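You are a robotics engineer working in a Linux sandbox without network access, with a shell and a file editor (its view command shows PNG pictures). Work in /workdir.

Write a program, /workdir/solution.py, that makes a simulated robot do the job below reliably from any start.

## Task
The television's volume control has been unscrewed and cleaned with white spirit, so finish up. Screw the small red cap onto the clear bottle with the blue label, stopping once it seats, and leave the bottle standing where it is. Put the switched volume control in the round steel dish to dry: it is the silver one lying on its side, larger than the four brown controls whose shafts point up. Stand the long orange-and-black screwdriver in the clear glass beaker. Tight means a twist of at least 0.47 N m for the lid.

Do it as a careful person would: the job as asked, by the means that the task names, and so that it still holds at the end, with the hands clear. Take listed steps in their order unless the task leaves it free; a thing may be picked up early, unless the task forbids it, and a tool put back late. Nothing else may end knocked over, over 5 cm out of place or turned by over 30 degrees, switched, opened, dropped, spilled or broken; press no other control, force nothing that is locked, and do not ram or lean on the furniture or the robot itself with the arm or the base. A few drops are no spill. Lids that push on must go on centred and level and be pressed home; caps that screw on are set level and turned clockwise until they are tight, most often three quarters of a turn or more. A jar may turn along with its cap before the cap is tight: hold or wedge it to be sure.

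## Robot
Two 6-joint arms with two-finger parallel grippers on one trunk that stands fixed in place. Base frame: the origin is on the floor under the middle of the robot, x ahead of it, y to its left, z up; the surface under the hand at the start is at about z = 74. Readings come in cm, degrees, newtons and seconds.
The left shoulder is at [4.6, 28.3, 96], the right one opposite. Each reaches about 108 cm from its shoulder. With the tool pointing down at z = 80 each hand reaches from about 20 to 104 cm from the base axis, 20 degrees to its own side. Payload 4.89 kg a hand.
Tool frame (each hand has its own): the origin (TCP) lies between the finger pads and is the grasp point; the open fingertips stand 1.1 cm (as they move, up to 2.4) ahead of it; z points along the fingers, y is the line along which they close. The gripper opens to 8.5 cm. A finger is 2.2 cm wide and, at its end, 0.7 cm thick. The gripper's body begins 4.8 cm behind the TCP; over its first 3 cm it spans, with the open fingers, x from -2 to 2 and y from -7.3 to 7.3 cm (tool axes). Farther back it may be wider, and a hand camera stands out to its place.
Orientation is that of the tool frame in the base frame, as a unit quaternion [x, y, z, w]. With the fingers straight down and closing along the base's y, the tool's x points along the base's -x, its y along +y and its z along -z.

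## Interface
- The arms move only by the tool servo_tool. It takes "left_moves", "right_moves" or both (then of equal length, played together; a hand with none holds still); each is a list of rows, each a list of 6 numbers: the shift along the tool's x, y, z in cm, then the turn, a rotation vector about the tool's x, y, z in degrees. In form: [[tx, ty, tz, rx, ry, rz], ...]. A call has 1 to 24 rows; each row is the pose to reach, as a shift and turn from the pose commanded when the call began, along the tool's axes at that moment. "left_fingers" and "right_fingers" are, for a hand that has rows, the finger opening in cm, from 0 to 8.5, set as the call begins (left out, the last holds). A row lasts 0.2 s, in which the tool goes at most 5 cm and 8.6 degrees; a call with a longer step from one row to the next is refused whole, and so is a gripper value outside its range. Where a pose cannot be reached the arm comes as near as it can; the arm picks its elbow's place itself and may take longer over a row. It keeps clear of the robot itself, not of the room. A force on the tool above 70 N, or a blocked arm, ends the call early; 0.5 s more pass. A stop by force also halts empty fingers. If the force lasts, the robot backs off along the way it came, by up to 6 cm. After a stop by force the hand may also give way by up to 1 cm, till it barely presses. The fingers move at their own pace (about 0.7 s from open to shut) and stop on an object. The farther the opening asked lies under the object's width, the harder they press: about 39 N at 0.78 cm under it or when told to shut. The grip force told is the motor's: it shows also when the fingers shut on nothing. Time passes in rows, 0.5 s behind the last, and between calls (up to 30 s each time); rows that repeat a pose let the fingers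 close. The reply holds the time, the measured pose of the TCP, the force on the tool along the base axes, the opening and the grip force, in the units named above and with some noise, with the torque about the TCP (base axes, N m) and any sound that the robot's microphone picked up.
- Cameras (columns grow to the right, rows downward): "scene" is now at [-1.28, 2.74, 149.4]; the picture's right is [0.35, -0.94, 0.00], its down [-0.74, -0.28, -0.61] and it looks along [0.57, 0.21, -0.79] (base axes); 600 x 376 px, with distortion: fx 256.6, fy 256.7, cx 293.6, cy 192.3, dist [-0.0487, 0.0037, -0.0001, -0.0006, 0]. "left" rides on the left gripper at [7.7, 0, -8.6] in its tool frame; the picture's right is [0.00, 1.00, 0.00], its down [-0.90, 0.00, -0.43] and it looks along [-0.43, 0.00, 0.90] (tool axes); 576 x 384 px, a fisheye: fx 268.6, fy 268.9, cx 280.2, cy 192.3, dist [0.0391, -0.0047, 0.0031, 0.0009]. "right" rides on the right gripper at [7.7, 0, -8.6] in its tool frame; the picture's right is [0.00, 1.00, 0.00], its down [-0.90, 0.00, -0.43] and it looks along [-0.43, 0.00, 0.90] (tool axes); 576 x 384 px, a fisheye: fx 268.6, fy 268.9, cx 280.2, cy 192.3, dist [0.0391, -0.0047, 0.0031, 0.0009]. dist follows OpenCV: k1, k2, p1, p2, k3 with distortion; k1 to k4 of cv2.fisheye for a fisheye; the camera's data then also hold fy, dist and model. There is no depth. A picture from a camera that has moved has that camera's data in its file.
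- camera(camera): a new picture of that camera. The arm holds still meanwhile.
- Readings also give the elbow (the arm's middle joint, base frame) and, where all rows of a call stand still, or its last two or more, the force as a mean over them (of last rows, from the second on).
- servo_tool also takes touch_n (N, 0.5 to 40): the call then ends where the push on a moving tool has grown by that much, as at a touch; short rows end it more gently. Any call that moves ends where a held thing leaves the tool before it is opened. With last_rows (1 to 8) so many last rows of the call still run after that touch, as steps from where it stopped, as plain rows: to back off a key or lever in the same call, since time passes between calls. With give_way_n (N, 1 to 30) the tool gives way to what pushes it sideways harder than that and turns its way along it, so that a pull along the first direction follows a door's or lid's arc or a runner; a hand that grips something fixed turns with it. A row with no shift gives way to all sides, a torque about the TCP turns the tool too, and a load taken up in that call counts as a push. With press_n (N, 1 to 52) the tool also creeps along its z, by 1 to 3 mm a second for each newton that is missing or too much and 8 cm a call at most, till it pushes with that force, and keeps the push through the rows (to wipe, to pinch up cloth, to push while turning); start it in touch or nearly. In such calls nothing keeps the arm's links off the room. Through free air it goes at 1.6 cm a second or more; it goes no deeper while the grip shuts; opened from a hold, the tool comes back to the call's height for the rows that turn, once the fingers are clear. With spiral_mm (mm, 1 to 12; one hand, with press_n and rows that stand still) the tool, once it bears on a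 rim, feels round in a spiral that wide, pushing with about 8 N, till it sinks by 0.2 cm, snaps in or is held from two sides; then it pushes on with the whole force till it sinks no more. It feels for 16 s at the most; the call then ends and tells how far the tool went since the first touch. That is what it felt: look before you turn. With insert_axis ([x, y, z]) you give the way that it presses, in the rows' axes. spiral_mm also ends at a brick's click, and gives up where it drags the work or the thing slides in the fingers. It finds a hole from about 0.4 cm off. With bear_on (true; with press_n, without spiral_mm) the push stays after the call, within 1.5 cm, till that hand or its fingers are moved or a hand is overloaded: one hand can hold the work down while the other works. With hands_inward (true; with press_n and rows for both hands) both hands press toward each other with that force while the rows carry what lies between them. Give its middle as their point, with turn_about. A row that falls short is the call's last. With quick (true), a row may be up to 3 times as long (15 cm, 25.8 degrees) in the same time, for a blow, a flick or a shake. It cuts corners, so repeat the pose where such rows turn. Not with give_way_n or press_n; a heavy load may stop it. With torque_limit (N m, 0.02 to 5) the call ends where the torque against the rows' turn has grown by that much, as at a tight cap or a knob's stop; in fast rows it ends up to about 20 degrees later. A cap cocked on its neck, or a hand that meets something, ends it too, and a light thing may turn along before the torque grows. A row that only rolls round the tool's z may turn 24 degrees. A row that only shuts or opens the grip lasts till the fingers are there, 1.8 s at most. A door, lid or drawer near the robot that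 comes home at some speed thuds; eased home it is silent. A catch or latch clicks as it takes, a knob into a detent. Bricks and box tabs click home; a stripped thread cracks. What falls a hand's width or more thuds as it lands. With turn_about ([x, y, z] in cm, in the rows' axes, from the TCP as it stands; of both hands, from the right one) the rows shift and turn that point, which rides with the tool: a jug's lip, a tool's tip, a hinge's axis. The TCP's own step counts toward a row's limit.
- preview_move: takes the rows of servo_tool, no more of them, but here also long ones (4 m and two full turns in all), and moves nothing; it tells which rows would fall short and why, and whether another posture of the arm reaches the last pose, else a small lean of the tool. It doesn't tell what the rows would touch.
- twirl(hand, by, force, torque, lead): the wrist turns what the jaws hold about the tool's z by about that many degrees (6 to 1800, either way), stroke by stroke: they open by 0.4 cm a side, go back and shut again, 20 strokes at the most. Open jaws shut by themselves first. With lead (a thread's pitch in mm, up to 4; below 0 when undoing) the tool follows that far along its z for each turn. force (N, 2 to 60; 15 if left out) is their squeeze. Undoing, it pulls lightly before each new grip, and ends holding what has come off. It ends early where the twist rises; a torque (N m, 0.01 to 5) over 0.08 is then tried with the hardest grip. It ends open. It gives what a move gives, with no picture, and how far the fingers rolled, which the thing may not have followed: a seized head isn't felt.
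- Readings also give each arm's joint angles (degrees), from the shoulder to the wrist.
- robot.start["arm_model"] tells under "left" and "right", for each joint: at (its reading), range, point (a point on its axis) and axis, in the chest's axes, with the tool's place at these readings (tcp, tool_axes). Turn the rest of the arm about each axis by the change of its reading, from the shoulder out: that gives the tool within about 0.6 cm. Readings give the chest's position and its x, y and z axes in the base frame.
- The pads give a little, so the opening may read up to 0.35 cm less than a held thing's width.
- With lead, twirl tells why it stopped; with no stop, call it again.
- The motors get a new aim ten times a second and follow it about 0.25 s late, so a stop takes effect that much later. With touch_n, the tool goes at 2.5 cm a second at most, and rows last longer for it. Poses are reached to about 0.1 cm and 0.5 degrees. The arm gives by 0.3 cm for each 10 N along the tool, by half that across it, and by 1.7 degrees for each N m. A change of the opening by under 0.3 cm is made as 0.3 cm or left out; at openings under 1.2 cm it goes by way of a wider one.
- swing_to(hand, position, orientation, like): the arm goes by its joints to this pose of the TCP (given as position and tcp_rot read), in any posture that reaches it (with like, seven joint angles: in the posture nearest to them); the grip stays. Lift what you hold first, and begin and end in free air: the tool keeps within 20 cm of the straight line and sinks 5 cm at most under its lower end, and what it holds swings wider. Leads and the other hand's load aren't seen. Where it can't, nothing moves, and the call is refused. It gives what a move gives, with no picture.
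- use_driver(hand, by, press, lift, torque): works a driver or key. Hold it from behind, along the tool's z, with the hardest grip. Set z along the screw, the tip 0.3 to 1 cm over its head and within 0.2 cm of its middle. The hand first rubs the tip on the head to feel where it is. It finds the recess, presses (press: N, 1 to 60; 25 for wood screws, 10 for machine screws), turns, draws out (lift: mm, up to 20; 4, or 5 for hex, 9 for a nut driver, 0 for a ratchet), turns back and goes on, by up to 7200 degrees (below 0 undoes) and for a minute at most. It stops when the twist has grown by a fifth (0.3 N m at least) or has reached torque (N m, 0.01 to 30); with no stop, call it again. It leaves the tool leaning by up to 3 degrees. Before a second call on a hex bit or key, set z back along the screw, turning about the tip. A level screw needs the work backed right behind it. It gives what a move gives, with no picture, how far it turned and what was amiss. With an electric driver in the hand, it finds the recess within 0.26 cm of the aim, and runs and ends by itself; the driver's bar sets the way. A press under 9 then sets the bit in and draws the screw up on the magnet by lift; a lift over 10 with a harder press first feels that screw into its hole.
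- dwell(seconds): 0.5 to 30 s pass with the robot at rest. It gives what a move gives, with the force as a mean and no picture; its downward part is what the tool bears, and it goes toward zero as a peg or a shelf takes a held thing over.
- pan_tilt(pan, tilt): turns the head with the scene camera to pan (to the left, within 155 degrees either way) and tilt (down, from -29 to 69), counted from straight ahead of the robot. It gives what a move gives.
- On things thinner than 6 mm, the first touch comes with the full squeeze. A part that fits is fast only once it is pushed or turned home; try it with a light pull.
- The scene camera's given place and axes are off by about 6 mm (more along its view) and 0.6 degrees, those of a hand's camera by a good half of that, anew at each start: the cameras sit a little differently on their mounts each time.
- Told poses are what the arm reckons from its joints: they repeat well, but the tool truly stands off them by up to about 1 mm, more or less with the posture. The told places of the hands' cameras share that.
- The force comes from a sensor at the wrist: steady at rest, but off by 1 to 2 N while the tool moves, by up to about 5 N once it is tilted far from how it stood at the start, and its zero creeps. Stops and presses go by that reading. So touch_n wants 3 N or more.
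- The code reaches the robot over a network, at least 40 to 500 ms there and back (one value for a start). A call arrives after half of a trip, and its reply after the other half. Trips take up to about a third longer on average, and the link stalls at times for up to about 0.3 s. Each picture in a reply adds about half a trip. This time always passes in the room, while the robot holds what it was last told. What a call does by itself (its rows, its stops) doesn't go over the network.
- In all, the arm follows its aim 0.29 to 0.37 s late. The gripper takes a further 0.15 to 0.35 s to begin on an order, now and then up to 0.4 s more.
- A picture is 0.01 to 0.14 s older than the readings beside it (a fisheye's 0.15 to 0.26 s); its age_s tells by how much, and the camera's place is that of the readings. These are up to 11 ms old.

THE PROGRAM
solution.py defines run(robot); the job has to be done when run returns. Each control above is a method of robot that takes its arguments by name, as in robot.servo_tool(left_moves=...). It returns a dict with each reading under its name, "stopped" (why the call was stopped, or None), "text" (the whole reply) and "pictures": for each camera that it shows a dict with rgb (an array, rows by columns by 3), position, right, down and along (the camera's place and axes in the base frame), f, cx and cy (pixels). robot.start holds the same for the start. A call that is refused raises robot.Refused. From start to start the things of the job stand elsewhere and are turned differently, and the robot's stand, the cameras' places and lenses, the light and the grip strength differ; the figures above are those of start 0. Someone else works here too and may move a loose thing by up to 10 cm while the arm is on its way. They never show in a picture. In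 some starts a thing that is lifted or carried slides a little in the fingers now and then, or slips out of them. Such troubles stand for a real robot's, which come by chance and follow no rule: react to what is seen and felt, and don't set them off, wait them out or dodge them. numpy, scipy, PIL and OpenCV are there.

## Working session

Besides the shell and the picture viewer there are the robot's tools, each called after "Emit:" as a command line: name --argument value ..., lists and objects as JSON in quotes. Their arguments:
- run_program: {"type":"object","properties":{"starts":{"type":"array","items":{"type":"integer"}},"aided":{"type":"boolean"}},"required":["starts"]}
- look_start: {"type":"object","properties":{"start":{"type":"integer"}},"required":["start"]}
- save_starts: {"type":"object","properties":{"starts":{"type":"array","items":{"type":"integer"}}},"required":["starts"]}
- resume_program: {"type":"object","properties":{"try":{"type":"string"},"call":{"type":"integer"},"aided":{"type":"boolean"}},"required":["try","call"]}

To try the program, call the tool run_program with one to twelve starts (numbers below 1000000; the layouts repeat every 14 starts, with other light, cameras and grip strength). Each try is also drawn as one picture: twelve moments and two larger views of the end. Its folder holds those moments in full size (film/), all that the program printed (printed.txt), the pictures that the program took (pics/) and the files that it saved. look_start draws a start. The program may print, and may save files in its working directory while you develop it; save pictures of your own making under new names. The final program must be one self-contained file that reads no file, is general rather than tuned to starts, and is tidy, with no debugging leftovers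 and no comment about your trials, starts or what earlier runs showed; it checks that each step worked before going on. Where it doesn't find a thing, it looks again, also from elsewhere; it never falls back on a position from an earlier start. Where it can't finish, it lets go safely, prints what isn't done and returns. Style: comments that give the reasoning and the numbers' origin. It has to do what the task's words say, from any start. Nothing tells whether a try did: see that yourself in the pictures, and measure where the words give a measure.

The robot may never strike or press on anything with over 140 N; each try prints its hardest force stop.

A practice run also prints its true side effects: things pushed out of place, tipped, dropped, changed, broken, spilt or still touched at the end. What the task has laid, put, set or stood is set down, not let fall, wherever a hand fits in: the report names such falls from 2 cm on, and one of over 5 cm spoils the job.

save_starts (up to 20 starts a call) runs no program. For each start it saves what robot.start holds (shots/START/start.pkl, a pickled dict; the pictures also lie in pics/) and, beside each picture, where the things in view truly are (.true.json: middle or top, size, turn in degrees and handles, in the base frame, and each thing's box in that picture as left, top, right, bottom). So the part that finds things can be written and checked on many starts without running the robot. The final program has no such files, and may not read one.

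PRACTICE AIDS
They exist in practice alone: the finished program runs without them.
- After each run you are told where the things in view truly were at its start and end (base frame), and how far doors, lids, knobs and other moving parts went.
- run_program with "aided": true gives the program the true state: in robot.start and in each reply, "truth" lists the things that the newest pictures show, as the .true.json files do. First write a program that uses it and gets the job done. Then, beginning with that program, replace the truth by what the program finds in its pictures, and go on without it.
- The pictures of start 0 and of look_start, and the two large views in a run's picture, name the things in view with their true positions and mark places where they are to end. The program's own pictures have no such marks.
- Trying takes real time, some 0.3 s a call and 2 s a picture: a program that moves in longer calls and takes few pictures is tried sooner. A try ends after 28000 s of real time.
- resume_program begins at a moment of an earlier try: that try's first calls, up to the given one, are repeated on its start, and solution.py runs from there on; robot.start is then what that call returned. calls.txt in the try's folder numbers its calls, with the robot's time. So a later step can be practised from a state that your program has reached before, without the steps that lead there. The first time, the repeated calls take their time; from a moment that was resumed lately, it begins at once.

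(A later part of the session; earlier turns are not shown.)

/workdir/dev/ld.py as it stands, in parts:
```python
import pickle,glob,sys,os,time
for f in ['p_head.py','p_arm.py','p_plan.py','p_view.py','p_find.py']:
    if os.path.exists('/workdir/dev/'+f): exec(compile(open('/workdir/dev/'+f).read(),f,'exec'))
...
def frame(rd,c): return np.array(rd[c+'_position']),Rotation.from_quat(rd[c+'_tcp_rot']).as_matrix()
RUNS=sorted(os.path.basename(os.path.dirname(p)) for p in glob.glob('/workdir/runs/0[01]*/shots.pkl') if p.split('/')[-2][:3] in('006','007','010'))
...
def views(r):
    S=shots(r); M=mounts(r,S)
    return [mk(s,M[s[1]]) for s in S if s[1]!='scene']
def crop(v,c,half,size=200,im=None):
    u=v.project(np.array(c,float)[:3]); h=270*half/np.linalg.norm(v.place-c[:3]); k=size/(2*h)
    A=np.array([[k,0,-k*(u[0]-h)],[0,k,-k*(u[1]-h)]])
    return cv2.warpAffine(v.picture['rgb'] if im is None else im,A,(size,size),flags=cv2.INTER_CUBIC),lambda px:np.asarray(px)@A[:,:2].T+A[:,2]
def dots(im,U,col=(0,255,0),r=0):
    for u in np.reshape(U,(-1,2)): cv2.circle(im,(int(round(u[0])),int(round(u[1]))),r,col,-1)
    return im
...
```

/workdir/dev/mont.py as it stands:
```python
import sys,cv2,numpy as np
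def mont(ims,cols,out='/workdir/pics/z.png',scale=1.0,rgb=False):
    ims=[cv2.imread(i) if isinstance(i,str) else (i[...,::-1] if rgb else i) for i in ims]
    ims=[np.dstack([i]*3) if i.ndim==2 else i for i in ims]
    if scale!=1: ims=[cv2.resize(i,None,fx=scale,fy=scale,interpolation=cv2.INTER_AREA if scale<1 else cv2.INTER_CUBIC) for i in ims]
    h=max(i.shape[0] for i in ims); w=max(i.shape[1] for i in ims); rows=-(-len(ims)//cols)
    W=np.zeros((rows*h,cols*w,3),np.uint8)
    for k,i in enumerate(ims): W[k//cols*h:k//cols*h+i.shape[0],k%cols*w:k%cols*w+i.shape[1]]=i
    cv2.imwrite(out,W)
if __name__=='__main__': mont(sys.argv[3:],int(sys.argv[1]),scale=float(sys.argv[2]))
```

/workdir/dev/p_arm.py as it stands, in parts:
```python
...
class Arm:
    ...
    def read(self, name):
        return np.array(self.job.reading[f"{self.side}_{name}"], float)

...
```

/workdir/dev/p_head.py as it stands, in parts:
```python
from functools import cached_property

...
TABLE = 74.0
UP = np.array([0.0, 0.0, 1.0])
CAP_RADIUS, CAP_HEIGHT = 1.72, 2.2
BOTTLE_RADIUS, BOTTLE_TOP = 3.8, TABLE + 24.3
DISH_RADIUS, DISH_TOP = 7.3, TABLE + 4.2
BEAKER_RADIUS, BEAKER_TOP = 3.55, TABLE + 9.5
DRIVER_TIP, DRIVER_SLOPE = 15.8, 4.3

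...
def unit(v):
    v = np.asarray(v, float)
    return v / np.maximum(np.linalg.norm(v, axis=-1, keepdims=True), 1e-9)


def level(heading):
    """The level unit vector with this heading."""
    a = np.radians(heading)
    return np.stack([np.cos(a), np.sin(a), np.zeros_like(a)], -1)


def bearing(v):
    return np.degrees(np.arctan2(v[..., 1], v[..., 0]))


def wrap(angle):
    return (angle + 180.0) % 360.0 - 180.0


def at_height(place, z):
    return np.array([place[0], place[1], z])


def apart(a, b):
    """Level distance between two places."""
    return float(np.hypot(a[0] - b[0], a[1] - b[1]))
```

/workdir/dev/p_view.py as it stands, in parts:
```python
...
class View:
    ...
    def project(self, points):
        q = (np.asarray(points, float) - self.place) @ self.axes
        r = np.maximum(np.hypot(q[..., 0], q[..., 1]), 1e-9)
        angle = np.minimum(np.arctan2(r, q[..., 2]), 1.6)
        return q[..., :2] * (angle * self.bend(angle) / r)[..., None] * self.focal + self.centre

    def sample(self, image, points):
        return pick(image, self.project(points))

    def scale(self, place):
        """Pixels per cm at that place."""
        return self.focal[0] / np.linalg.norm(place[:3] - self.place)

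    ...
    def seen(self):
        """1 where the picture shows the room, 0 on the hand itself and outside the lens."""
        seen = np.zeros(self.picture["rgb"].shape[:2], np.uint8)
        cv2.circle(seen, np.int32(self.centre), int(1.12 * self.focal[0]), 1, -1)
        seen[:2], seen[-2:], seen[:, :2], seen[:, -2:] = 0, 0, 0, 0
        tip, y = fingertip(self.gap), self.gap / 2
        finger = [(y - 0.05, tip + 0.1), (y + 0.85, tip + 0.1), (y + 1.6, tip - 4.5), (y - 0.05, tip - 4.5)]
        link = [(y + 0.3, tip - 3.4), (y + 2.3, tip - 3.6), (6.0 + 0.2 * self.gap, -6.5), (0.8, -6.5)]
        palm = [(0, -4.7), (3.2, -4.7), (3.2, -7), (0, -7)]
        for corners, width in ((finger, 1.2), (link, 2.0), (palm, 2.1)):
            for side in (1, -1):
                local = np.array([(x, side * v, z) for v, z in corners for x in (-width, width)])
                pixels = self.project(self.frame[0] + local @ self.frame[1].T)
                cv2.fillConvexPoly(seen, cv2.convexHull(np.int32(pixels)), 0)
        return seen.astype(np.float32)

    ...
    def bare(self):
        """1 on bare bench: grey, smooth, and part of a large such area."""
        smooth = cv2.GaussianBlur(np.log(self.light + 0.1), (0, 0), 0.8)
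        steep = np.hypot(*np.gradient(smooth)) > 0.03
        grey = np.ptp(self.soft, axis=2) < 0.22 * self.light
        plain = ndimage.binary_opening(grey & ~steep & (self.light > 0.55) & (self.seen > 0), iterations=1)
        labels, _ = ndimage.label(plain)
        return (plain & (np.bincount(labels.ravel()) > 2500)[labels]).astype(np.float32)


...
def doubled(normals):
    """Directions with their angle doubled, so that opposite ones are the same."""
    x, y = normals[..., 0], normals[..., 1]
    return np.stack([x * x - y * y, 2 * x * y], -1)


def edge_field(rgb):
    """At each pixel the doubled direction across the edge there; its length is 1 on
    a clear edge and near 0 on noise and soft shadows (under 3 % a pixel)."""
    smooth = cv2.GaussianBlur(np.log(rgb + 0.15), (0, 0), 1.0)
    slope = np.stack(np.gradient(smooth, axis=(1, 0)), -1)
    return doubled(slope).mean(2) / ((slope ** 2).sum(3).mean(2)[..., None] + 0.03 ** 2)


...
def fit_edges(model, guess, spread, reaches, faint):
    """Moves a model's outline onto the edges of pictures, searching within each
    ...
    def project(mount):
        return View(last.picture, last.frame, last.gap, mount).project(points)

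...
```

View /workdir/pics/z.png

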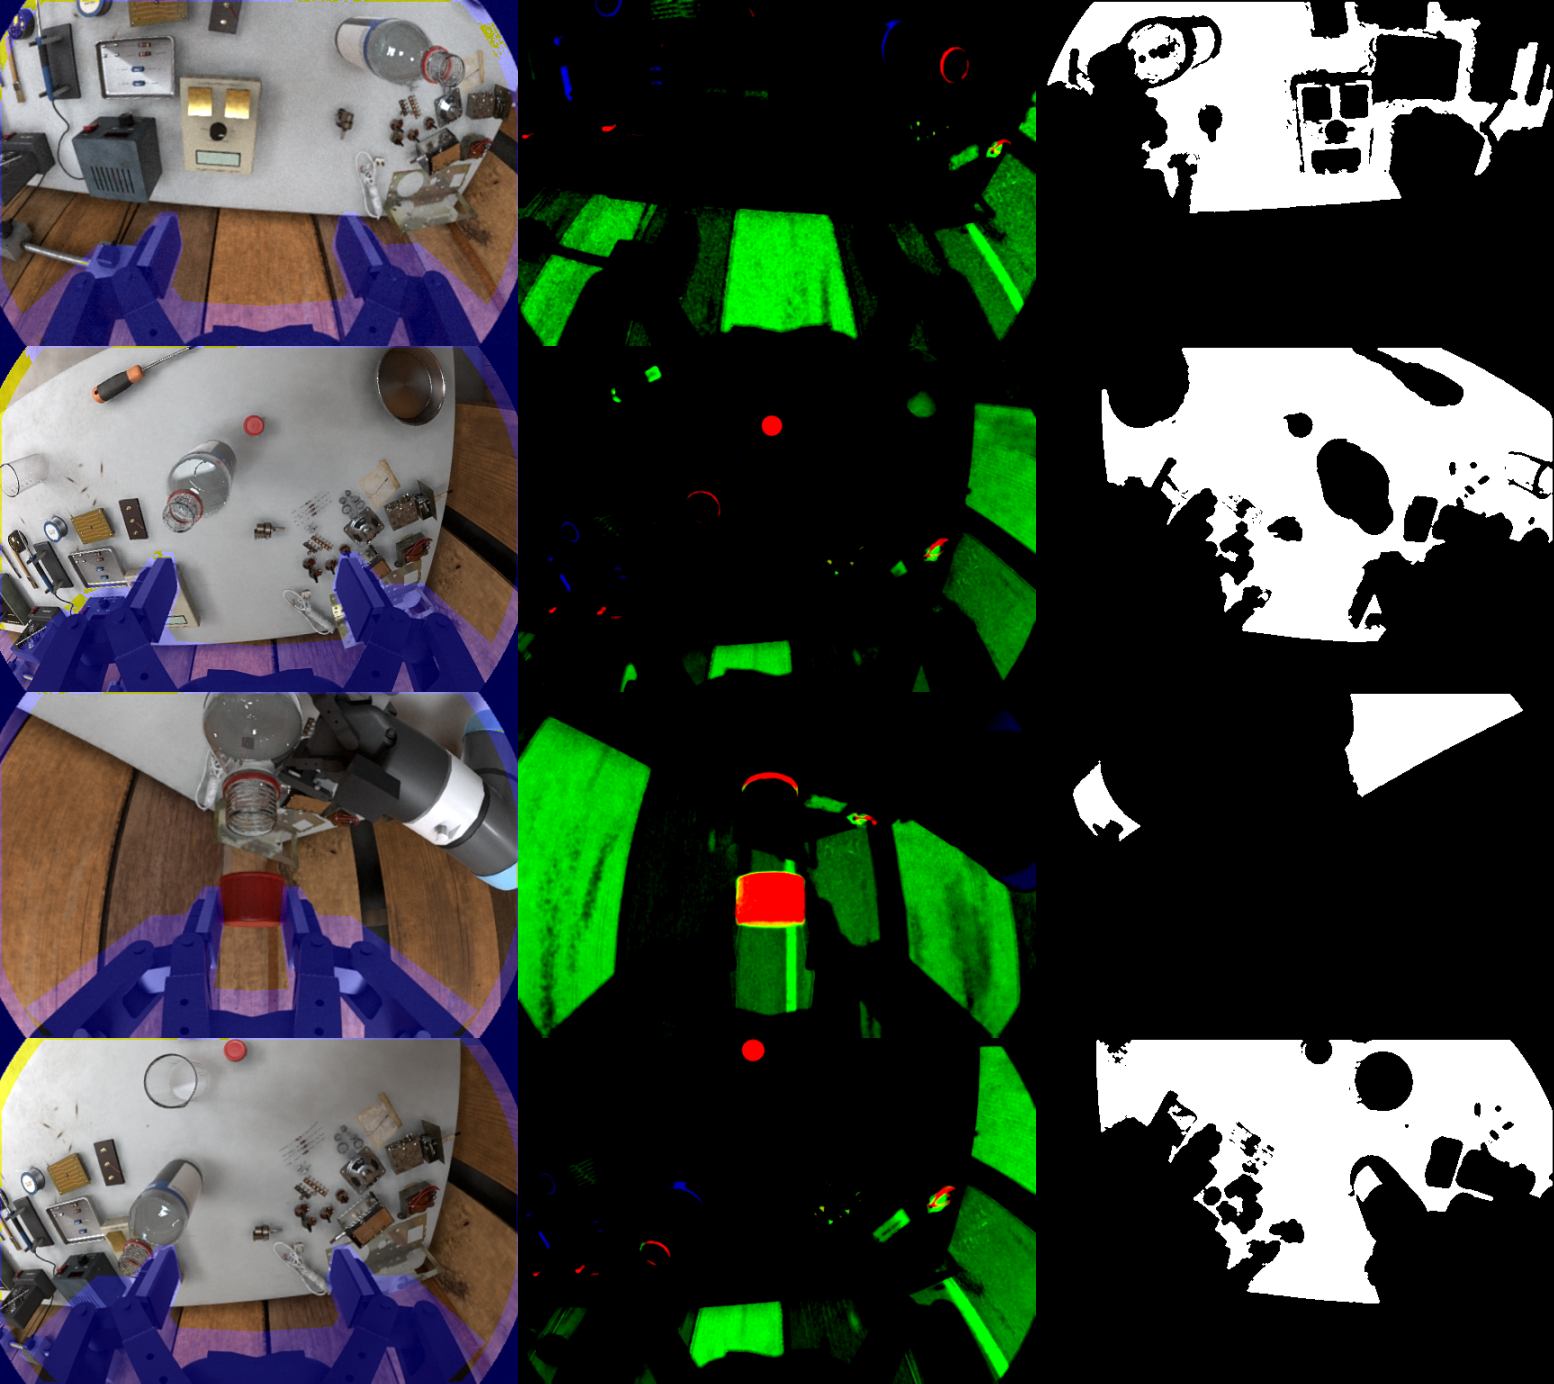

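```bash
cd /workdir/dev; python3 - <<'E'
s=open('p_view.py').read()
s=s.replace("((finger, 1.2), (link, 2.0), (palm, 2.1))","((finger, 1.15), (link, 1.7), (palm, 1.0))")
s=s.replace("grey = np.ptp(self.soft, axis=2) < 0.22 * self.light","grey = np.ptp(cv2.blur(self.soft, (3, 3)), axis=2) < 0.14 * self.light")
open('p_view.py','w').write(s)
s=open('mont.py').read()
s=s.replace("(i[...,::-1] if rgb else i)","(i[...,::-1] if rgb and i.ndim==3 else i)")
open('mont.py','w').write(s)
E
cat > p_find.py <<'E'


# ---------------------------------------------------------------- finding the things
# A thing's state is [x, y, z, yaw, pitch]: its middle and the direction of its own x axis.
# Its shape is a list of convex parts, each a cloud of points; sizes are from close pictures.

def lathe(profile, y=0.0):
    """A part that is round about the x axis, from its (x, radius) pairs."""
    return np.array([(x, y + r * c, r * s) for x, r in profile for c, s, _ in level(np.arange(0, 360, 12))])


# The cap's x runs from its mouth to its top.
CAP = [lathe([(-1.1, CAP_RADIUS), (0.85, CAP_RADIUS), (1.1, 1.5)])]
# The control's x runs along its shaft: two cans, bush, shaft and the switch box beside them.
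CONTROL = [lathe([(-0.15, 1.2), (1.25, 1.2)], 0.35), lathe([(-1.65, 0.92), (-0.15, 0.92)], 0.35),
           lathe([(1.25, 0.42), (2.0, 0.42)], 0.35), lathe([(2.0, 0.3), (3.9, 0.3)], 0.35),
           np.array(list(product((-2.0, -0.15), (-1.25, -0.3), (-1.15, 1.15))))]
# The screwdriver's x runs from the middle of its handle to its tip.
SCREWDRIVER = [lathe([(-4.6, 0.5), (-4.35, 1.1), (-3.8, 1.5), (-3, 1.63), (0, 1.6), (1.5, 1.52),
                      (2.5, 1.38), (3.4, 1.15)]),
               lathe([(3.4, 1.13), (4.9, 1.3), (5.4, 1.13), (5.8, 0.55)]),
               lathe([(5.8, 0.3), (15.2, 0.3), (DRIVER_TIP, 0.12)])]


def placed(points, state):
    """Points of a thing's own frame in the base frame."""
    pitch, side = np.radians(state[4]), level(state[3] + 90)
    along = level(state[3]) * np.cos(pitch) + UP * np.sin(pitch)
    return state[:3] + np.asarray(points, float) @ np.array([along, side, np.cross(along, side)])


def outline(view, shape, state):
    """Points of the shape (own frame) on its visible outline, and their normals in the picture."""
    hulls = []
    for part in shape:
        pixels = view.project(placed(part, state))
        corners = cv2.convexHull(pixels.astype(np.float32), returnPoints=False)[:, 0]
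        way = np.roll(pixels[corners], -1, axis=0) - pixels[corners]
        hulls.append((part[corners], pixels[corners], way, unit(way[:, ::-1] * (1, -1))))
    points, normals = [], []
    for index, (corners, _, way, outward) in enumerate(hulls):
        length = np.append(0, np.cumsum(np.linalg.norm(way, axis=1)))
        at = np.interp(np.arange(0, length[-1], max(2.0, length[-1] / 80)), length, np.arange(len(length)))
        edge = at.astype(int) % len(corners)
        along = corners[edge] + (at % 1)[:, None] * (np.roll(corners, -1, axis=0) - corners)[edge]
        pixels = view.project(placed(along, state))
        keep = pick(view.seen, pixels - 2 * outward[edge]) > 0.99
        for _, others, _, facing in hulls[:index] + hulls[index + 1:]:
            keep &= ((pixels[:, None] - others) * facing).sum(2).max(1) > 1.0
        points.append(along[keep])
        normals.append(outward[edge][keep])
    return np.concatenate(points), np.concatenate(normals)


def fit_shape(views, shape, guess, spread, image_of=lambda view: view.rgb):
    """The state at which the shape's outline fits the pictures best, and the share of it that fits."""
    def model(state):
        outlines = [(view, *outline(view, shape, state)) for view in views]
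        return [(image_of(view), normals, lambda s, view=view, points=points: view.project(placed(points, s)))
                for view, points, normals in outlines]

    first = max(3.0, 0.5 * views[0].scale(np.array(guess)))
    return fit_edges(model, guess, spread, (first, max(2.5, first / 2), 2.5, 2), 0.025)


def edge_match(views, shape, state, shifts=((0, 0, 0),)):
    """How well edges in the pictures run along the shape's outline (1 at best), for each shift."""
    matches = [np.zeros((len(shifts), 1))]
    for view in views:
        points, normals = outline(view, shape, state)
        found = view.sample(view.edges, placed(points, state) + np.array(shifts)[:, None])
        matches.append((found * doubled(normals)).sum(2))
    return np.concatenate(matches, 1).mean(1)


def clearest(views, place, count):
    """The views that show this place best: unhidden, near and from above."""
    around = place[:3] + 2.5 * level(np.arange(0, 360, 45))
    worth = [view.sample(view.seen, around).mean() ** 3 * view.scale(place) * unit(view.place - place[:3])[2]
             for view in views]
    return [views[i] for i in np.argsort(worth)[::-1][:count] if worth[i] >= 0.5 * max(worth)]


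class Sheet:
    """A part of the bench as seen straight from above, put together from several views."""

    def __init__(self, middle, half, step):
        self.step, self.low = step, np.subtract(middle[:2], half)
        high = np.add(middle[:2], half)
        self.xy = np.stack(np.meshgrid(*(np.arange(a, b, step) for a, b in zip(self.low, high)),
                                       indexing="ij"), -1)

    def at(self, z):
        return np.dstack([self.xy, np.full(self.xy.shape[:2], z)])

    def layers(self, views, z):
        """For each view its pixels of the plane at this height, and their weight: steep views count most."""
        points = self.at(z)
        for view in views:
            pixels = view.project(points)
            yield view, pixels, pick(view.seen, pixels) * unit(view.place - points)[..., 2].clip(0) ** 4

    def means(self, views, z, *names):
        sums, total = 0, 0.01
        for view, pixels, weight in self.layers(views, z):
            sums = sums + weight * np.array([pick(getattr(view, name), pixels) for name in names])
            total = total + weight
        return sums / total

    def spots(self, outer):
        steps = np.arange(-round(outer / self.step), round(outer / self.step) + 1) * self.step
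        return np.stack(np.meshgrid(steps, steps), -1)

    def round_mean(self, image, inner, outer):
        """The mean over a ring about each place."""
        radius = np.linalg.norm(self.spots(outer), axis=-1)
        kernel = ((radius >= inner) & (radius <= outer)).astype(np.float32)
        return cv2.filter2D(image, -1, kernel / kernel.sum())

    def peaks(self, score, least, count):
        """The best places, at least 2 cm apart."""
        top = (score >= least) & (score == ndimage.maximum_filter(score, int(4 / self.step)))
        places = []
        for place in self.xy[top][np.argsort(-score[top])]:
            if all(apart(place, other) > 2 for other in places) and len(places) < count:
                places.append(place)
        return places

    def pick(self, image, points):
        return pick(image, ((points[..., :2] - self.low) / self.step)[..., ::-1])


def find_rim(views, sheet, radius, top, least):
    """The middle of a level round rim of this radius and height: edges run along all of it."""
    field, total = 0, 0.01
    for view, pixels, weight in sheet.layers(views, top):
        weight = cv2.erode(weight, np.ones((5, 5)))
        field, total = field + weight[..., None] * edge_field(pick(view.rgb, pixels)), total + weight
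    spots = sheet.spots(radius + 0.6)
    ring = np.exp(-0.5 * ((np.linalg.norm(spots, axis=-1) - radius) / 0.16) ** 2)
    kernel = doubled(unit(spots)) * (ring / ring.sum())[..., None]
    votes = sum(cv2.filter2D(field[..., i] / total, -1, kernel[..., i]) for i in (0, 1))
    # The hand may hide up to half of the rim.
    score = votes / np.maximum(cv2.filter2D(1 - 0.01 / total, -1, ring / ring.sum()), 0.5)
    LOG.append([round(float(sheet.pick(score, p)),2) for p in sheet.peaks(score, 0, 2)])
    return next((np.array([*place, top, 0, 90]) for place in sheet.peaks(score, least, 1)), None)


def find_dish(views, sheet):
    return find_rim(views, sheet, DISH_RADIUS, DISH_TOP, 0.2)


def find_beaker(views, sheet):
    return find_rim(views, sheet, BEAKER_RADIUS, BEAKER_TOP, 0.2)


def band_colour(view, image, middles, radius, heights):
    """For upright round bands about these middles: the image's mean on the side that
    faces the camera, and how much of that side is in view."""
    toward = bearing(view.place[:2] - middles)[..., None] + np.linspace(-80, 80, 17)
    points = (np.dstack([middles, np.zeros(middles.shape[:2])])[:, :, None] + radius * level(toward))[..., None, :]
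    pixels = view.project(points + np.outer(heights, UP))
    seen = pick(view.seen, pixels)
    return (pick(image, pixels) * seen).mean((2, 3)), seen.mean((2, 3))


def find_bottle(views, sheet):
    """The label's blue top edge and, above it, the red ring that the cap has left on the neck."""
    middles = sheet.xy[::max(1, round(0.6 / sheet.step)), ::max(1, round(0.6 / sheet.step))]
    scores = []
    for name, radius, height in (("blue", BOTTLE_RADIUS, TABLE + 13.2), ("red", RING_RADIUS, RING)):
        found = [band_colour(view, cv2.GaussianBlur(getattr(view, name), (0, 0), 1.5), middles, radius, [height])
                 for view in views]
        colour, seen = np.sum(found, axis=0)
        scores.append(colour / (seen + 0.3))
    score = np.sqrt((scores[0] + 0.02) * scores[1])
    best = np.unravel_index(score.argmax(), score.shape)
    LOG.append([round(float(a),2) for a in (scores[0][best],scores[1][best],score[best],score[np.linalg.norm(middles-middles[best],axis=-1)>4].max())])
    return np.array([*middles[best], BOTTLE_TOP, 0, 90]) if score[best] > 0.08 else None


def find_neck(view, near):
    """The bottle's exact place from a close view of its red ring."""
    for half, step, image in ((2.5, 0.1, view.red), (0.25, 0.015, view.redness)):
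        middles = Sheet(near, half, step).xy
        score, _ = band_colour(view, image, middles, RING_RADIUS, RING + np.array([-0.12, 0, 0.12]))
        near = middles[np.unravel_index(score.argmax(), score.shape)]
        LOG.append(round(float(score.max()),2))
        if image is view.red and score.max() < 0.4:
            return None
    return np.array([*near, BOTTLE_TOP, 0, 90])


def find_cap(views, sheet, floor=TABLE):
    """The cap on end or on its side."""
    red, = sheet.means(views, floor + 1.4, "red")
    for place in sheet.peaks(sheet.round_mean(red, 0, 1.8), 0.4, 3):
        best = clearest(views, at_height(place, floor + 1), 2)
        guesses = [((*place, floor + CAP_HEIGHT / 2, 0, 90), (1, 1, 0, 0, 0))]
        guesses += [((*place, floor + CAP_RADIUS, yaw, 0), (1, 1, 0, 45, 0)) for yaw in range(0, 360, 45)]
        fits = []
        for guess, spread in guesses:
            fits.append(fit_shape(best, CAP, guess, spread, lambda view: -view.redness))
            if fits[0][1] > 0.9:
                break
        state, share = max(fits, key=lambda fit: fit[1])
        LOG.append([round(f[1],2) for f in fits])
        if share > 0.55:
            return state
    return None


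def find_screwdriver(views, sheet):
    """Orange neck, black grip and orange butt in a row, with light bench on both sides."""
    orange, light = sheet.means(views, TABLE + 1.8, "orange", "light")
    options = []
    for neck in sheet.peaks(sheet.round_mean(orange, 0, 1.0) - sheet.round_mean(orange, 2.2, 3), 0.15, 10):
        for yaw in range(0, 360, 5):
            state = np.array([*(neck - 4.5 * level(yaw)[:2]), TABLE + 1.5, yaw, -DRIVER_SLOPE])

            def mean(image, xs, ys):
                return sheet.pick(image, placed(list(product(xs, ys, [0])), state)).mean()

            beside = min(mean(light, (-2, 0, 2), [y]) for y in (-2.9, 2.9))
            dark = np.clip(beside - mean(light, (-1.8, 0, 1.8), (-0.6, 0.6)), 0, 1)
            options.append((dark * mean(orange, (-4, -3.5), (-0.9, 0, 0.9)), state))
    options.sort(key=lambda option: -option[0])
    if not options or options[0][0] < 0.03:
        return None
    # Neck and butt look alike: the shaft's outline tells which end is which.
    state = options[0][1]
    turned = np.array([*placed([0.8, 0, 0], state)[:2], state[2], state[3] + 180, state[4]])
    best = clearest(views, state, 2)
    fits = [fit_shape(best, SCREWDRIVER, guess + (0, 0, 0, turn, 0), (1, 1, 0, 8, 0))
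            for guess in (state, turned) for turn in (-3, 0, 3)]
    state, share = max(fits, key=lambda fit: fit[1])
    LOG.append([round(options[0][0],2)]+[round(f[1],2) for f in fits])
    return state if share > 0.5 else None


def find_control(views, sheet, floor=TABLE):
    """A lump of the control's size that lies by itself and has its outline, shaft and all."""
    bare, light, red = sheet.means(views, floor + 1.2, "bare", "light", "red")
    lump = sheet.round_mean(light, 2.8, 4.0) - sheet.round_mean(light, 0, 1.6) - sheet.round_mean(red, 0, 1.6)
    shifts = [(x, y, 0) for x, y in product(np.arange(-0.9, 0.91, 0.15), repeat=2)]
    options = []
    for place in sheet.peaks(lump, 0.12, 14):
        best = clearest(views, at_height(place, floor + 1.2), 2)
        tries = []
        for yaw in range(0, 360, 10):
            state = np.array([*place, floor + 1.2, yaw, 0])
            match = edge_match(best, CONTROL, state, shifts)
            tries.append((match.max(), state + (*shifts[match.argmax()], 0, 0)))
        state, share = fit_shape(best, CONTROL, max(tries, key=lambda one: one[0])[1], (0.3, 0.3, 0, 6, 0))
        alone = sheet.pick(sheet.round_mean(bare, 3, 4.5), state)
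        options.append((edge_match(best, CONTROL, state)[0], share, float(alone), float(sheet.pick(lump,state)), state))
    options.sort(key=lambda option: -option[0])
    LOG.append(options)
    return options[0][-1] if options else None
E
sed -i 's/^from functools import cached_property/from functools import cached_property\nfrom itertools import product/; s/^DRIVER_TIP, DRIVER_SLOPE = 15.8, 4.3/RING_RADIUS, RING = 1.75, TABLE + 22.0\nDRIVER_TIP, DRIVER_SLOPE = 15.9, 4.3/' p_head.py
cat >> ld.py <<'E'
LOG=[]
def true(v,n):
    t=v.T[n]; c=t['handles'][0] if n=='screwdriver' else t['centre']; return np.array([*c,t['yaw'],0.])
def err(s,t,n): return 'NONE' if s is None else ' '.join(f'{a:5.2f}' for a in s[:2]-t[:2])+(f' {wrap(s[3]-t[3]):5.1f}' if n in('control','screwdriver') else '')
E
cat > t13.py <<'E'
exec(open('ld.py').read())
for n in sys.argv[1].split(','):
  for r in RUNS:
    V=views(r); S=[v for v in V if v.tag=='survey']; last=[v for v in V if n in v.T and v.tag not in ('start','survey')][0]; t=true(last,n); LOG.clear(); t0=time.time()
    s=globals()['find_'+n](S,Sheet((80,-5),(42,65),0.2)); line=f'{n} {r[4:]:8} {err(s,t,n)} {LOG if n!="control" else ""} {time.time()-t0:.1f}s'
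    if n=='control': line+=' '+' '.join(f'{"*" if apart(o[-1],t)<1.5 else ""}{np.round(o[:-1],2)}' for o in LOG[0][:3])
    C=[v for v in V if v.tag in (n,'above '+n,'over '+n) or (n,v.tag)==('bottle','neck')]
    if C:
        LOG.clear(); t=true(C[0],n); s=globals()['find_'+n](C[:1],Sheet(t,14,0.1)) if C[0].tag!='neck' else find_neck(C[0],t+(.73,.41,0,0,0)); line+=f' | {err(s,t,n)} {LOG if n!="control" else ""}'
        if n=='control': line+=' '+' '.join(f'{"*" if apart(o[-1],t)<1.5 else ""}{np.round(o[:-1],2)}' for o in LOG[0][:2])
    print(line)
E
time python3 t13.py cap,bottle,dish,beaker
```

```text
cap start2   -0.16 -0.18 [[0.83, 0.59, 0.38, 0.61, 0.56, 0.52, 0.59, 0.6, 0.59]] 0.7s | -0.11  0.17 [[0.84, 0.36, 0.33, 0.33, 0.36, 0.3, 0.36, 0.53, 0.38]]
cap start0   -0.09 -0.03 [[0.68, 0.53, 0.47, 0.58, 0.61, 0.45, 0.48, 0.49, 0.51]] 0.7s | -0.13 -0.07 [[0.81, 0.36, 0.51, 0.4, 0.4, 0.31, 0.26, 0.51, 0.4]]
cap start4   -0.19 -0.04 [[0.7, 0.65, 0.59, 0.67, 0.55, 0.65, 0.65, 0.67, 0.67]] 0.6s | -0.13 -0.10 [[0.82, 0.33, 0.6, 0.29, 0.3, 0.36, 0.3, 0.36, 0.31]]
cap start5   -0.08 -0.21 [[0.58, 0.44, 0.44, 0.46, 0.54, 0.44, 0.41, 0.46, 0.52]] 0.8s | -0.07 -0.10 [[0.82, 0.19, 0.16, 0.23, 0.25, 0.14, 0.29, 0.25, 0.29]]
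cap start8   -0.11 -0.17 [[0.68, 0.51, 0.43, 0.58, 0.49, 0.51, 0.47, 0.54, 0.46]] 1.0s | -0.32 -0.18 [[0.79, 0.33, 0.5, 0.33, 0.36, 0.33, 0.26, 0.35, 0.38]]
cap start14  -0.04 -0.10 [[0.72, 0.48, 0.45, 0.42, 0.33, 0.45, 0.41, 0.42, 0.36]] 0.7s | -0.24 -0.15 [[0.71, 0.44, 0.33, 0.34, 0.36, 0.44, 0.38, 0.33, 0.39]]
cap start15   0.19 -0.16 [[0.79, 0.47, 0.41, 0.51, 0.51, 0.42, 0.41, 0.49, 0.45]] 0.9s | -0.01 -0.14 [[0.84, 0.36, 0.42, 0.29, 0.33, 0.44, 0.45, 0.34, 0.3]]
cap start17  -0.17 -0.10 [[0.61, 0.45, 0.49, 0.48, 0.34, 0.58, 0.51, 0.48, 0.39]] 0.7s | -0.21 -0.10 [[0.81, 0.41, 0.31, 0.38, 0.33, 0.59, 0.49, 0.44, 0.29]]
cap start20  -0.05 -0.12 [[0.85, 0.51, 0.56, 0.45, 0.36, 0.53, 0.5, 0.38, 0.42]] 0.7s | -0.20 -0.17 [[0.8, 0.35, 0.34, 0.29, 0.36, 0.44, 0.34, 0.29, 0.35]]
cap start21  -0.06 -0.11 [[0.64, 0.58, 0.59, 0.44, 0.38, 0.57, 0.6, 0.43, 0.36]] 0.6s | -0.09 -0.13 [[0.89, 0.4, 0.38, 0.61, 0.36, 0.39, 0.33, 0.26, 0.29]]
cap start23  -0.10  0.03 [[0.78, 0.49, 0.46, 0.45, 0.39, 0.53, 0.43, 0.47, 0.43]] 0.5s | -0.16 -0.08 [[0.85, 0.36, 0.38, 0.33, 0.4, 0.33, 0.34, 0.49, 0.33]]
cap start24  -0.16  0.03 [[0.68, 0.49, 0.47, 0.56, 0.48, 0.44, 0.49, 0.53, 0.45]] 0.4s | -0.12  0.11 [[0.74, 0.57, 0.23, 0.24, 0.4, 0.34, 0.28, 0.2, 0.4]]
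cap start25  -0.24 -0.10 [[0.71, 0.46, 0.44, 0.51, 0.46, 0.4, 0.48, 0.51, 0.42]] 0.6s | -0.14 -0.17 [[0.8, 0.41, 0.36, 0.31, 0.38, 0.36, 0.5, 0.34, 0.31]]
cap start26  -0.11 -0.00 [[0.65, 0.41, 0.41, 0.57, 0.47, 0.38, 0.41, 0.5, 0.49]] 0.6s | -0.10 -0.07 [[0.7, 0.39, 0.44, 0.35, 0.36, 0.46, 0.34, 0.31, 0.34]]
cap start27  -0.02 -0.19 [[0.89, 0.4, 0.49, 0.41, 0.46, 0.38, 0.41, 0.42, 0.37]] 0.6s |  0.00 -0.33 [[0.6, 0.2, 0.35, 0.46, 0.23, 0.19, 0.36, 0.19, 0.24]]
cap start30  -0.10  0.07 [[0.82, 0.39, 0.41, 0.49, 0.47, 0.43, 0.36, 0.43, 0.46]] 0.7s |  0.01 -0.21 [[0.56, 0.3, 0.21, 0.35, 0.45, 0.33, 0.28, 0.36, 0.2]]
cap start32  -0.23  0.03 [[0.63, 0.42, 0.48, 0.53, 0.58, 0.36, 0.48, 0.57, 0.47]] 0.5s | -0.15 -0.05 [[0.9, 0.36, 0.39, 0.29, 0.36, 0.6, 0.42, 0.35, 0.28]]
bottle start2    0.10 -0.10 [[0.2, 0.36, 0.28, 0.13]] 1.1s | -0.20 -0.20 [[0.21, 0.43, 0.32, 0.03]]
bottle start0    0.00 -0.20 [[0.2, 0.34, 0.27, 0.13]] 1.3s | -0.20 -0.20 [[0.29, 0.41, 0.36, 0.02]]
bottle start4   -0.10 -0.20 [[0.23, 0.35, 0.29, 0.09]] 1.1s | -0.20 -0.20 [[0.23, 0.42, 0.32, 0.02]]
bottle start5    0.40  0.30 [[0.26, 0.35, 0.31, 0.12]] 1.1s |  0.40 -0.20 [[0.31, 0.43, 0.38, 0.06]]
bottle start8    0.00 -0.30 [[0.18, 0.32, 0.25, 0.15]] 1.2s | -0.20 -0.20 [[0.3, 0.46, 0.39, 0.03]]
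bottle start14   0.00 -0.20 [[0.23, 0.21, 0.23, 0.07]] 1.5s | -0.05 -0.10 [0.7, 0.37]
bottle start15   0.30 -0.50 [[0.23, 0.25, 0.25, 0.07]] 1.5s |  0.12 -0.01 [0.73, 0.37]
bottle start17  -0.10  0.10 [[0.18, 0.27, 0.23, 0.08]] 1.5s | -0.05 -0.09 [0.71, 0.32]
bottle start20  -0.10  0.10 [[0.19, 0.26, 0.23, 0.08]] 1.5s |  0.07 -0.16 [0.74, 0.38]
bottle start21  -0.10  0.20 [[0.22, 0.31, 0.27, 0.08]] 1.5s |  0.07 -0.01 [0.81, 0.42]
bottle start23   0.10  0.10 [[0.31, 0.36, 0.35, 0.07]] 1.5s |  0.03  0.03 [0.72, 0.34]
bottle start24   0.20 -0.10 [[0.2, 0.28, 0.25, 0.07]] 1.6s |  0.10 -0.09 [0.71, 0.39]
bottle start25  -0.40  0.30 [[0.21, 0.25, 0.24, 0.07]] 2.2s |  0.10 -0.08 [0.74, 0.39]
bottle start26   0.00  0.20 [[0.27, 0.3, 0.3, 0.07]] 2.2s |  0.02  0.03 [0.72, 0.38]
bottle start27  -0.10  0.10 [[0.23, 0.31, 0.27, 0.08]] 1.5s |  0.00 -0.07 [0.78, 0.38]
bottle start30   0.10 -0.10 [[0.27, 0.36, 0.32, 0.07]] 1.5s | -0.05 -0.02 [0.64, 0.29]
bottle start32  -0.10 -0.20 [[0.21, 0.21, 0.22, 0.08]] 1.4s |  0.03  0.05 [0.74, 0.33]
dish start2   -0.10  0.10 [[0.72, 0.28]] 0.7s | -0.30  0.00 [[0.73, 0.26]]
dish start0    0.10  0.10 [[0.71, 0.34]] 0.8s | -0.10  0.10 [[0.76, 0.18]]
dish start4   -0.20  0.10 [[0.74, 0.35]] 0.5s | -0.30  0.10 [[0.71, 0.28]]
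dish start5    0.00  0.00 [[0.72, 0.37]] 0.5s | -0.30  0.20 [[0.56, 0.22]]
dish start8    0.00  0.00 [[0.74, 0.35]] 0.5s | -0.10  0.10 [[0.59, 0.3]]
dish start14   0.10 -0.10 [[0.78, 0.26]] 0.8s | -0.10  0.10 [[0.69, 0.18]]
dish start15   0.40 -0.10 [[0.69, 0.26]] 0.8s |  0.10 -0.10 [[0.61, 0.25]]
dish start17  -0.10  0.00 [[0.77, 0.33]] 0.7s | -0.10  0.10 [[0.73, 0.2]]
dish start20   0.20  0.00 [[0.76, 0.3]] 0.7s |  0.10  0.10 [[0.63, 0.25]]
dish start21   0.20  0.00 [[0.74, 0.32]] 0.8s |  0.10  0.10 [[0.72, 0.22]]
dish start23   0.00  0.30 [[0.72, 0.28]] 0.7s |  0.00  0.20 [[0.65, 0.21]]
dish start24   0.00  0.20 [[0.73, 0.29]] 1.0s | -0.20  0.00 [[0.64, 0.19]]
dish start25  -0.10 -0.10 [[0.72, 0.29]] 1.3s | -0.20 -0.00 [[0.69, 0.21]]
dish start26  -0.10  0.20 [[0.79, 0.28]] 1.3s | -0.20  0.00 [[0.71, 0.22]]
dish start27   0.10 -0.20 [[0.79, 0.31]] 1.1s |  0.00 -0.00 [[0.68, 0.21]]
dish start30   0.10  0.10 [[0.71, 0.26]] 0.8s |  0.00  0.00 [[0.63, 0.3]]
dish start32  -0.20  0.10 [[0.77, 0.29]] 0.8s | -0.10  0.10 [[0.69, 0.21]]
beaker start2   -0.30 -0.20 [[0.65, 0.37]] 0.6s | -0.30  0.10 [[0.74, 0.25]]
beaker start0    0.00  0.20 [[0.64, 0.46]] 0.6s | -0.20  0.10 [[0.76, 0.27]]
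beaker start4   46.50 61.90 [[0.7, 0.66]] 0.5s | -0.20 -0.10 [[0.74, 0.32]]
beaker start5    0.20  0.00 [[0.54, 0.5]] 0.5s |  0.20  0.10 [[0.75, 0.32]]
beaker start8    0.20  0.10 [[0.72, 0.49]] 0.5s | -0.10  0.00 [[0.74, 0.23]]
beaker start14  -0.20 -0.20 [[0.58, 0.46]] 0.6s | -0.20  0.00 [[0.69, 0.34]]
beaker start15   0.00 -0.40 [[0.57, 0.47]] 0.6s | -0.10  0.10 [[0.71, 0.38]]
beaker start17  -0.20  0.20 [[0.6, 0.38]] 0.6s | -0.40  0.10 [[0.64, 0.36]]
beaker start20   0.00  0.20 [[0.61, 0.46]] 0.6s | -0.20  0.00 [[0.73, 0.25]]
beaker start21  -0.20 -0.20 [[0.66, 0.46]] 0.6s | -0.30 -0.10 [[0.74, 0.32]]
beaker start23   0.00  0.00 [[0.65, 0.48]] 0.6s | -0.20 -0.10 [[0.73, 0.23]]
beaker start24   0.20  0.00 [[0.61, 0.36]] 0.6s |  0.00  0.10 [[0.67, 0.4]]
beaker start25  -0.20 -0.30 [[0.65, 0.39]] 0.6s | -0.10 -0.30 [[0.69, 0.28]]
beaker start26   0.10  0.00 [[0.65, 0.47]] 0.7s | -0.10 -0.10 [[0.7, 0.29]]
beaker start27   0.20 -0.40 [[0.65, 0.39]] 0.7s |  0.10 -0.10 [[0.74, 0.25]]
beaker start30  -0.10 -0.10 [[0.71, 0.46]] 0.7s | -0.30 -0.20 [[0.67, 0.26]]
beaker start32  -0.10 -0.10 [[0.62, 0.44]] 0.7s | -0.20 -0.10 [[0.74, 0.36]]
real	1m7.994s
user	1m5.168s
sys	0m3.137s
```

```bash
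cd /workdir/dev; time python3 t13.py screwdriver,control; cat > t14.py <<'E'
exec(open('ld.py').read())
ims=[]
for r in RUNS[:12]:
    V=views(r); v=[v for v in V if v.tag in('cap','above cap')][0]; t=true(v,'cap'); t[4]=90
    s,sh=fit_shape([v],CAP,t,(1,1,0,0,0)); s2,sh2=fit_shape([v],CAP,t,(1,1,0,0,0),lambda v:-v.redness)
    print(r,v.T['cap']['centre'],v.T['cap']['size'],(s-t)[:2],round(sh,2),(s2-t)[:2],round(sh2,2),round(float(bearing(t-np.append(v.place,[0,0])))))
    im,f=crop(v,t,2.6,300); dots(im,f(v.project(placed(outline(v,CAP,t)[0],t)))); ims.append(im)
mont(ims,6,rgb=True)
E
python3 t14.py
```

```text
screwdriver start2   -0.11 -0.13   0.2 [[np.float32(0.25), 0.67, 0.67, 0.65, 0.49, 0.47, 0.48]] 1.1s | -0.10  0.06   0.0 [[np.float32(0.24), 0.37, 0.42, 0.28, 0.43, 0.62, 0.62]]
screwdriver start0   -0.23 -0.10  -0.7 [[np.float32(0.32), 0.98, 0.98, 0.98, 0.29, 0.31, 0.3]] 1.1s | NONE [[np.float32(0.32), 0.38, 0.42, 0.32, 0.36, 0.5, 0.41]]
screwdriver start4   -0.06 -0.05  -0.9 [[np.float32(0.29), 0.33, 0.34, 0.34, 0.78, 0.65, 0.65]] 1.4s |  0.03 -0.04  -0.6 [[np.float32(0.24), 0.23, 0.22, 0.22, 0.77, 0.8, 0.8]]
screwdriver start5   -0.08 -0.04  -0.1 [[np.float32(0.44), 0.25, 0.24, 0.23, 0.96, 0.96, 0.96]] 1.3s |  0.07  0.11  -0.4 [[np.float32(0.47), 0.3, 0.37, 0.31, 0.84, 0.88, 0.88]]
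screwdriver start8   -0.35 -0.13  -0.6 [[np.float32(0.46), 0.32, 0.31, 0.31, 0.7, 0.69, 0.68]] 1.8s |  0.06  0.10  -0.4 [[np.float32(0.46), 0.87, 0.87, 0.59, 0.35, 0.35, 0.35]]
screwdriver start14  -0.33 -0.25  -0.9 [[np.float32(0.35), 0.7, 0.69, 0.49, 0.23, 0.24, 0.3]] 1.7s | -0.24 -0.15  -1.0 [[np.float32(0.36), 0.29, 0.29, 0.26, 0.9, 0.9, 0.9]]
screwdriver start15  -0.12 -0.20   0.1 [[np.float32(0.33), 0.83, 0.83, 0.83, 0.28, 0.27, 0.28]] 1.3s | -0.02 -0.15  -0.0 [[np.float32(0.43), 0.72, 0.72, 0.77, 0.26, 0.26, 0.32]]
screwdriver start17  -0.20 -0.06   0.4 [[np.float32(0.36), 0.87, 0.87, 0.87, 0.41, 0.41, 0.39]] 1.9s | -0.15 -0.05  -0.1 [[np.float32(0.44), 0.38, 0.36, 0.32, 0.97, 0.96, 0.96]]
screwdriver start20  -0.11 -0.15  -0.8 [[np.float32(0.3), 0.32, 0.3, 0.32, 0.85, 0.86, 0.85]] 1.5s | -0.17 -0.03  -0.6 [[np.float32(0.3), 0.32, 0.27, 0.28, 0.53, 0.93, 0.93]]
screwdriver start21  -0.16  0.01   0.3 [[np.float32(0.28), 0.45, 0.39, 0.43, 0.69, 0.69, 0.74]] 1.4s | -0.06 -0.04   0.1 [[np.float32(0.28), 0.78, 0.78, 0.8, 0.32, 0.31, 0.31]]
screwdriver start23  -0.04 -0.02  -0.3 [[np.float32(0.27), 0.94, 0.94, 0.94, 0.34, 0.37, 0.34]] 1.4s | NONE [[np.float32(0.27), 0.31, 0.27, 0.24, 0.41, 0.46, 0.48]]
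screwdriver start24  -0.03 -0.06  -0.8 [[np.float32(0.38), 0.97, 0.97, 0.97, 0.38, 0.39, 0.38]] 1.4s | -0.12 -0.07  -0.2 [[np.float32(0.33), 0.37, 0.34, 0.37, 0.85, 0.85, 0.87]]
screwdriver start25   0.02 -0.19  -2.3 [[np.float32(0.25), 0.41, 0.34, 0.4, 0.82, 0.72, 0.76]] 1.5s | -0.04 -0.10  -0.3 [[np.float32(0.4), 0.27, 0.25, 0.24, 0.78, 0.76, 0.76]]
screwdriver start26  -0.05  0.02  -0.3 [[np.float32(0.3), 0.73, 0.73, 0.73, 0.3, 0.29, 0.29]] 1.8s |  0.03 -0.01  -0.2 [[np.float32(0.32), 0.24, 0.24, 0.32, 0.97, 0.97, 0.94]]
screwdriver start27  -0.10 -0.11  -0.6 [[np.float32(0.19), 0.87, 0.84, 0.83, 0.29, 0.28, 0.28]] 1.7s | -0.07 -0.04  -0.7 [[np.float32(0.17), 0.28, 0.24, 0.24, 0.95, 0.95, 0.51]]
screwdriver start30   0.01 -0.08  -1.0 [[np.float32(0.33), 0.72, 0.72, 0.76, 0.39, 0.44, 0.46]] 1.5s |  0.02 -0.13  -1.1 [[np.float32(0.39), 0.82, 0.71, 0.71, 0.44, 0.44, 0.42]]
screwdriver start32  NONE [[np.float32(0.23), 0.31, 0.31, 0.3, 0.48, 0.4, 0.4]] 1.5s |  0.07 -0.10  -1.1 [[np.float32(0.17), 0.8, 0.86, 0.84, 0.25, 0.25, 0.25]]
control start2   -41.99 -3.91 -105.1  3.3s [0.49 0.55 0.55 0.38] [0.39 0.4  0.42 0.53] [0.36 0.37 0.54 0.4 ] | -0.43  0.05  -1.1  *[0.46 0.53 0.86 0.51] [0.38 0.51 0.   0.  ]
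control start0    0.18  0.00   0.8  3.2s *[0.44 0.56 0.89 0.42] [0.39 0.37 0.47 0.42] [0.36 0.38 0.24 0.27] |  0.19  0.01   0.6  *[0.41 0.59 0.95 0.43] [0.26 0.48 0.   0.  ]
control start4   -0.10 -0.16   2.0  3.5s *[0.5  0.72 0.85 0.45] [0.3  0.45 0.24 0.33] [0.3  0.36 0.69 0.43] | -0.01 -0.02   1.1  *[0.53 0.73 0.92 0.43] [0.33 0.4  0.   0.  ]
control start5   -0.08  0.11   5.2  3.0s *[0.44 0.66 0.91 0.5 ] [0.41 0.54 0.   0.29] [0.35 0.7  0.   0.45] | 12.39  2.55 -105.4  [0.35 0.47 0.48 0.18] *[0.32 0.47 0.93 0.38]
control start8   -3.21 -72.63   3.8  3.6s [0.48 0.46 0.29 0.38] *[0.38 0.62 0.86 0.53] [0.36 0.7  0.27 0.3 ] | -5.69 12.23 -42.2  [0.56 0.79 0.04 0.18] *[0.39 0.49 0.95 0.49]
control start14  16.11 -78.87 -82.7  3.4s [0.46 0.44 0.32 0.46] *[0.34 0.59 0.88 0.49] [0.32 0.45 0.51 0.29] |  0.16 -0.14   0.6  *[0.62 0.67 0.96 0.42] [0.31 0.33 0.61 0.16]
control start15   0.31 -0.06   1.2  3.4s *[0.55 0.76 0.72 0.35] [0.45 0.41 0.57 0.46] [0.37 0.33 0.5  0.39] |  0.20  0.17   0.5  *[0.62 0.58 0.91 0.54] [0.47 0.6  0.33 0.29]
control start17  -0.20  0.07   1.8  3.5s *[0.56 0.82 0.75 0.47] [0.45 0.41 0.54 0.39] [0.33 0.59 0.   0.  ] | -0.06  1.04   0.9  *[0.47 0.59 0.81 0.51] [0.38 0.57 0.   0.  ]
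control start20  -0.11 -0.00  -0.4  3.6s *[0.44 0.71 0.79 0.46] [0.42 0.45 0.23 0.42] [0.28 0.36 0.49 0.32] | -0.08  0.43   0.6  *[0.32 0.47 0.95 0.41] [0.3  0.45 0.47 0.25]
control start21  -0.13 -0.01   0.9  4.9s *[0.39 0.53 0.86 0.5 ] [0.35 0.43 0.57 0.39] [0.35 0.53 0.33 0.37] | -0.02  0.22  -0.2  *[0.58 0.57 0.97 0.36] [0.31 0.62 0.51 0.15]
control start23  15.23 -87.20 158.0  4.8s [0.43 0.4  0.32 0.39] *[0.4  0.71 0.84 0.42] [0.33 0.43 0.53 0.38] | -0.06  0.36   0.3  *[0.5  0.57 0.94 0.27] [0.46 0.56 0.32 0.25]
control start24  -0.55  0.25   2.7  4.4s *[0.49 0.69 0.76 0.4 ] [0.44 0.4  0.21 0.43] [0.4  0.41 0.5  0.43] | -0.40  0.21  -0.1  *[0.46 0.5  0.92 0.44] [0.36 0.55 0.41 0.34]
control start25  -12.93 -38.97  34.6  4.1s [0.39 0.31 0.44 0.39] *[0.38 0.58 0.89 0.4 ] [0.37 0.44 0.3  0.41] |  0.01 -0.00  -1.1  *[0.59 0.58 0.97 0.32] [0.48 0.   0.   0.  ]
control start26  11.32 -74.11 178.7  3.7s [0.47 0.43 0.25 0.44] [0.35 0.34 0.55 0.37] [0.32 0.34 0.52 0.41] | 10.51  8.61  78.7  [0.76 1.   0.5  0.54] *[0.6  0.61 0.97 0.3 ]
control start27  15.02 -77.89 -77.6  4.6s [0.4  0.4  0.26 0.46] *[0.4  0.48 0.83 0.44] [0.33 0.57 0.22 0.3 ] |  0.11 -0.31   0.2  *[0.61 0.61 0.96 0.39] [0.29 0.36 0.   0.  ]
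control start30  -0.38  0.32   1.9  3.8s *[0.48 0.62 0.76 0.43] [0.45 0.38 0.61 0.4 ] [0.34 0.57 0.1  0.23] | -14.61 -8.79 -116.2  [0.66 0.64 0.   0.  ] *[0.44 0.54 0.83 0.39]
control start32  -0.16  0.15  -2.4  5.1s *[0.51 0.7  0.8  0.46] [0.36 0.35 0.52 0.41] [0.33 0.4  0.58 0.37] | -0.05  0.07   0.6  *[0.47 0.67 0.9  0.43] [0.36 0.45 0.64 0.13]
006_start2 [70.0, 10.0, 75.1] [3.5, 3.5, 2.2] [-0.1   0.18] 0.85 [-0.11  0.17] 0.84 -50
007_start0 [70.0, 5.0, 75.1] [3.5, 3.5, 2.2] [-0.14 -0.07] 0.94 [-0.13 -0.07] 0.82 28
007_start4 [70.0, 0.0, 75.1] [3.5, 3.5, 2.2] [-0.13 -0.1 ] 0.88 [-0.13 -0.1 ] 0.84 23
007_start5 [70.0, 5.0, 75.1] [3.5, 3.5, 2.2] [-0.08 -0.1 ] 0.9 [-0.07 -0.1 ] 0.85 27
007_start8 [65.0, 5.0, 75.1] [3.5, 3.5, 2.2] [-0.32 -0.18] 0.84 [-0.33 -0.18] 0.78 29
010_start14 [70.0, 5.0, 75.1] [3.5, 3.5, 2.2] [-0.22 -0.16] 0.64 [-0.24 -0.16] 0.72 25
010_start15 [70.0, 10.0, 75.1] [3.5, 3.5, 2.2] [-0.   -0.13] 0.93 [-0.01 -0.14] 0.84 29
010_start17 [65.0, 0.0, 75.1] [3.5, 3.5, 2.2] [-0.2 -0.1] 0.85 [-0.21 -0.1 ] 0.78 27
010_start20 [70.0, 5.0, 75.1] [3.5, 3.5, 2.2] [-0.19 -0.17] 0.69 [-0.2  -0.17] 0.8 29
010_start21 [70.0, 0.0, 75.1] [3.5, 3.5, 2.2] [-0.09 -0.13] 0.94 [-0.09 -0.13] 0.88 23
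010_start23 [70.0, 5.0, 75.1] [3.5, 3.5, 2.2] [-0.16 -0.07] 0.79 [-0.16 -0.07] 0.84 27
010_start24 [75.0, 5.0, 75.1] [3.5, 3.5, 2.2] [-0.13  0.12] 0.75 [-0.12  0.11] 0.75 -35
real	2m0.348s
user	1m59.915s
sys	0m1.035s
```

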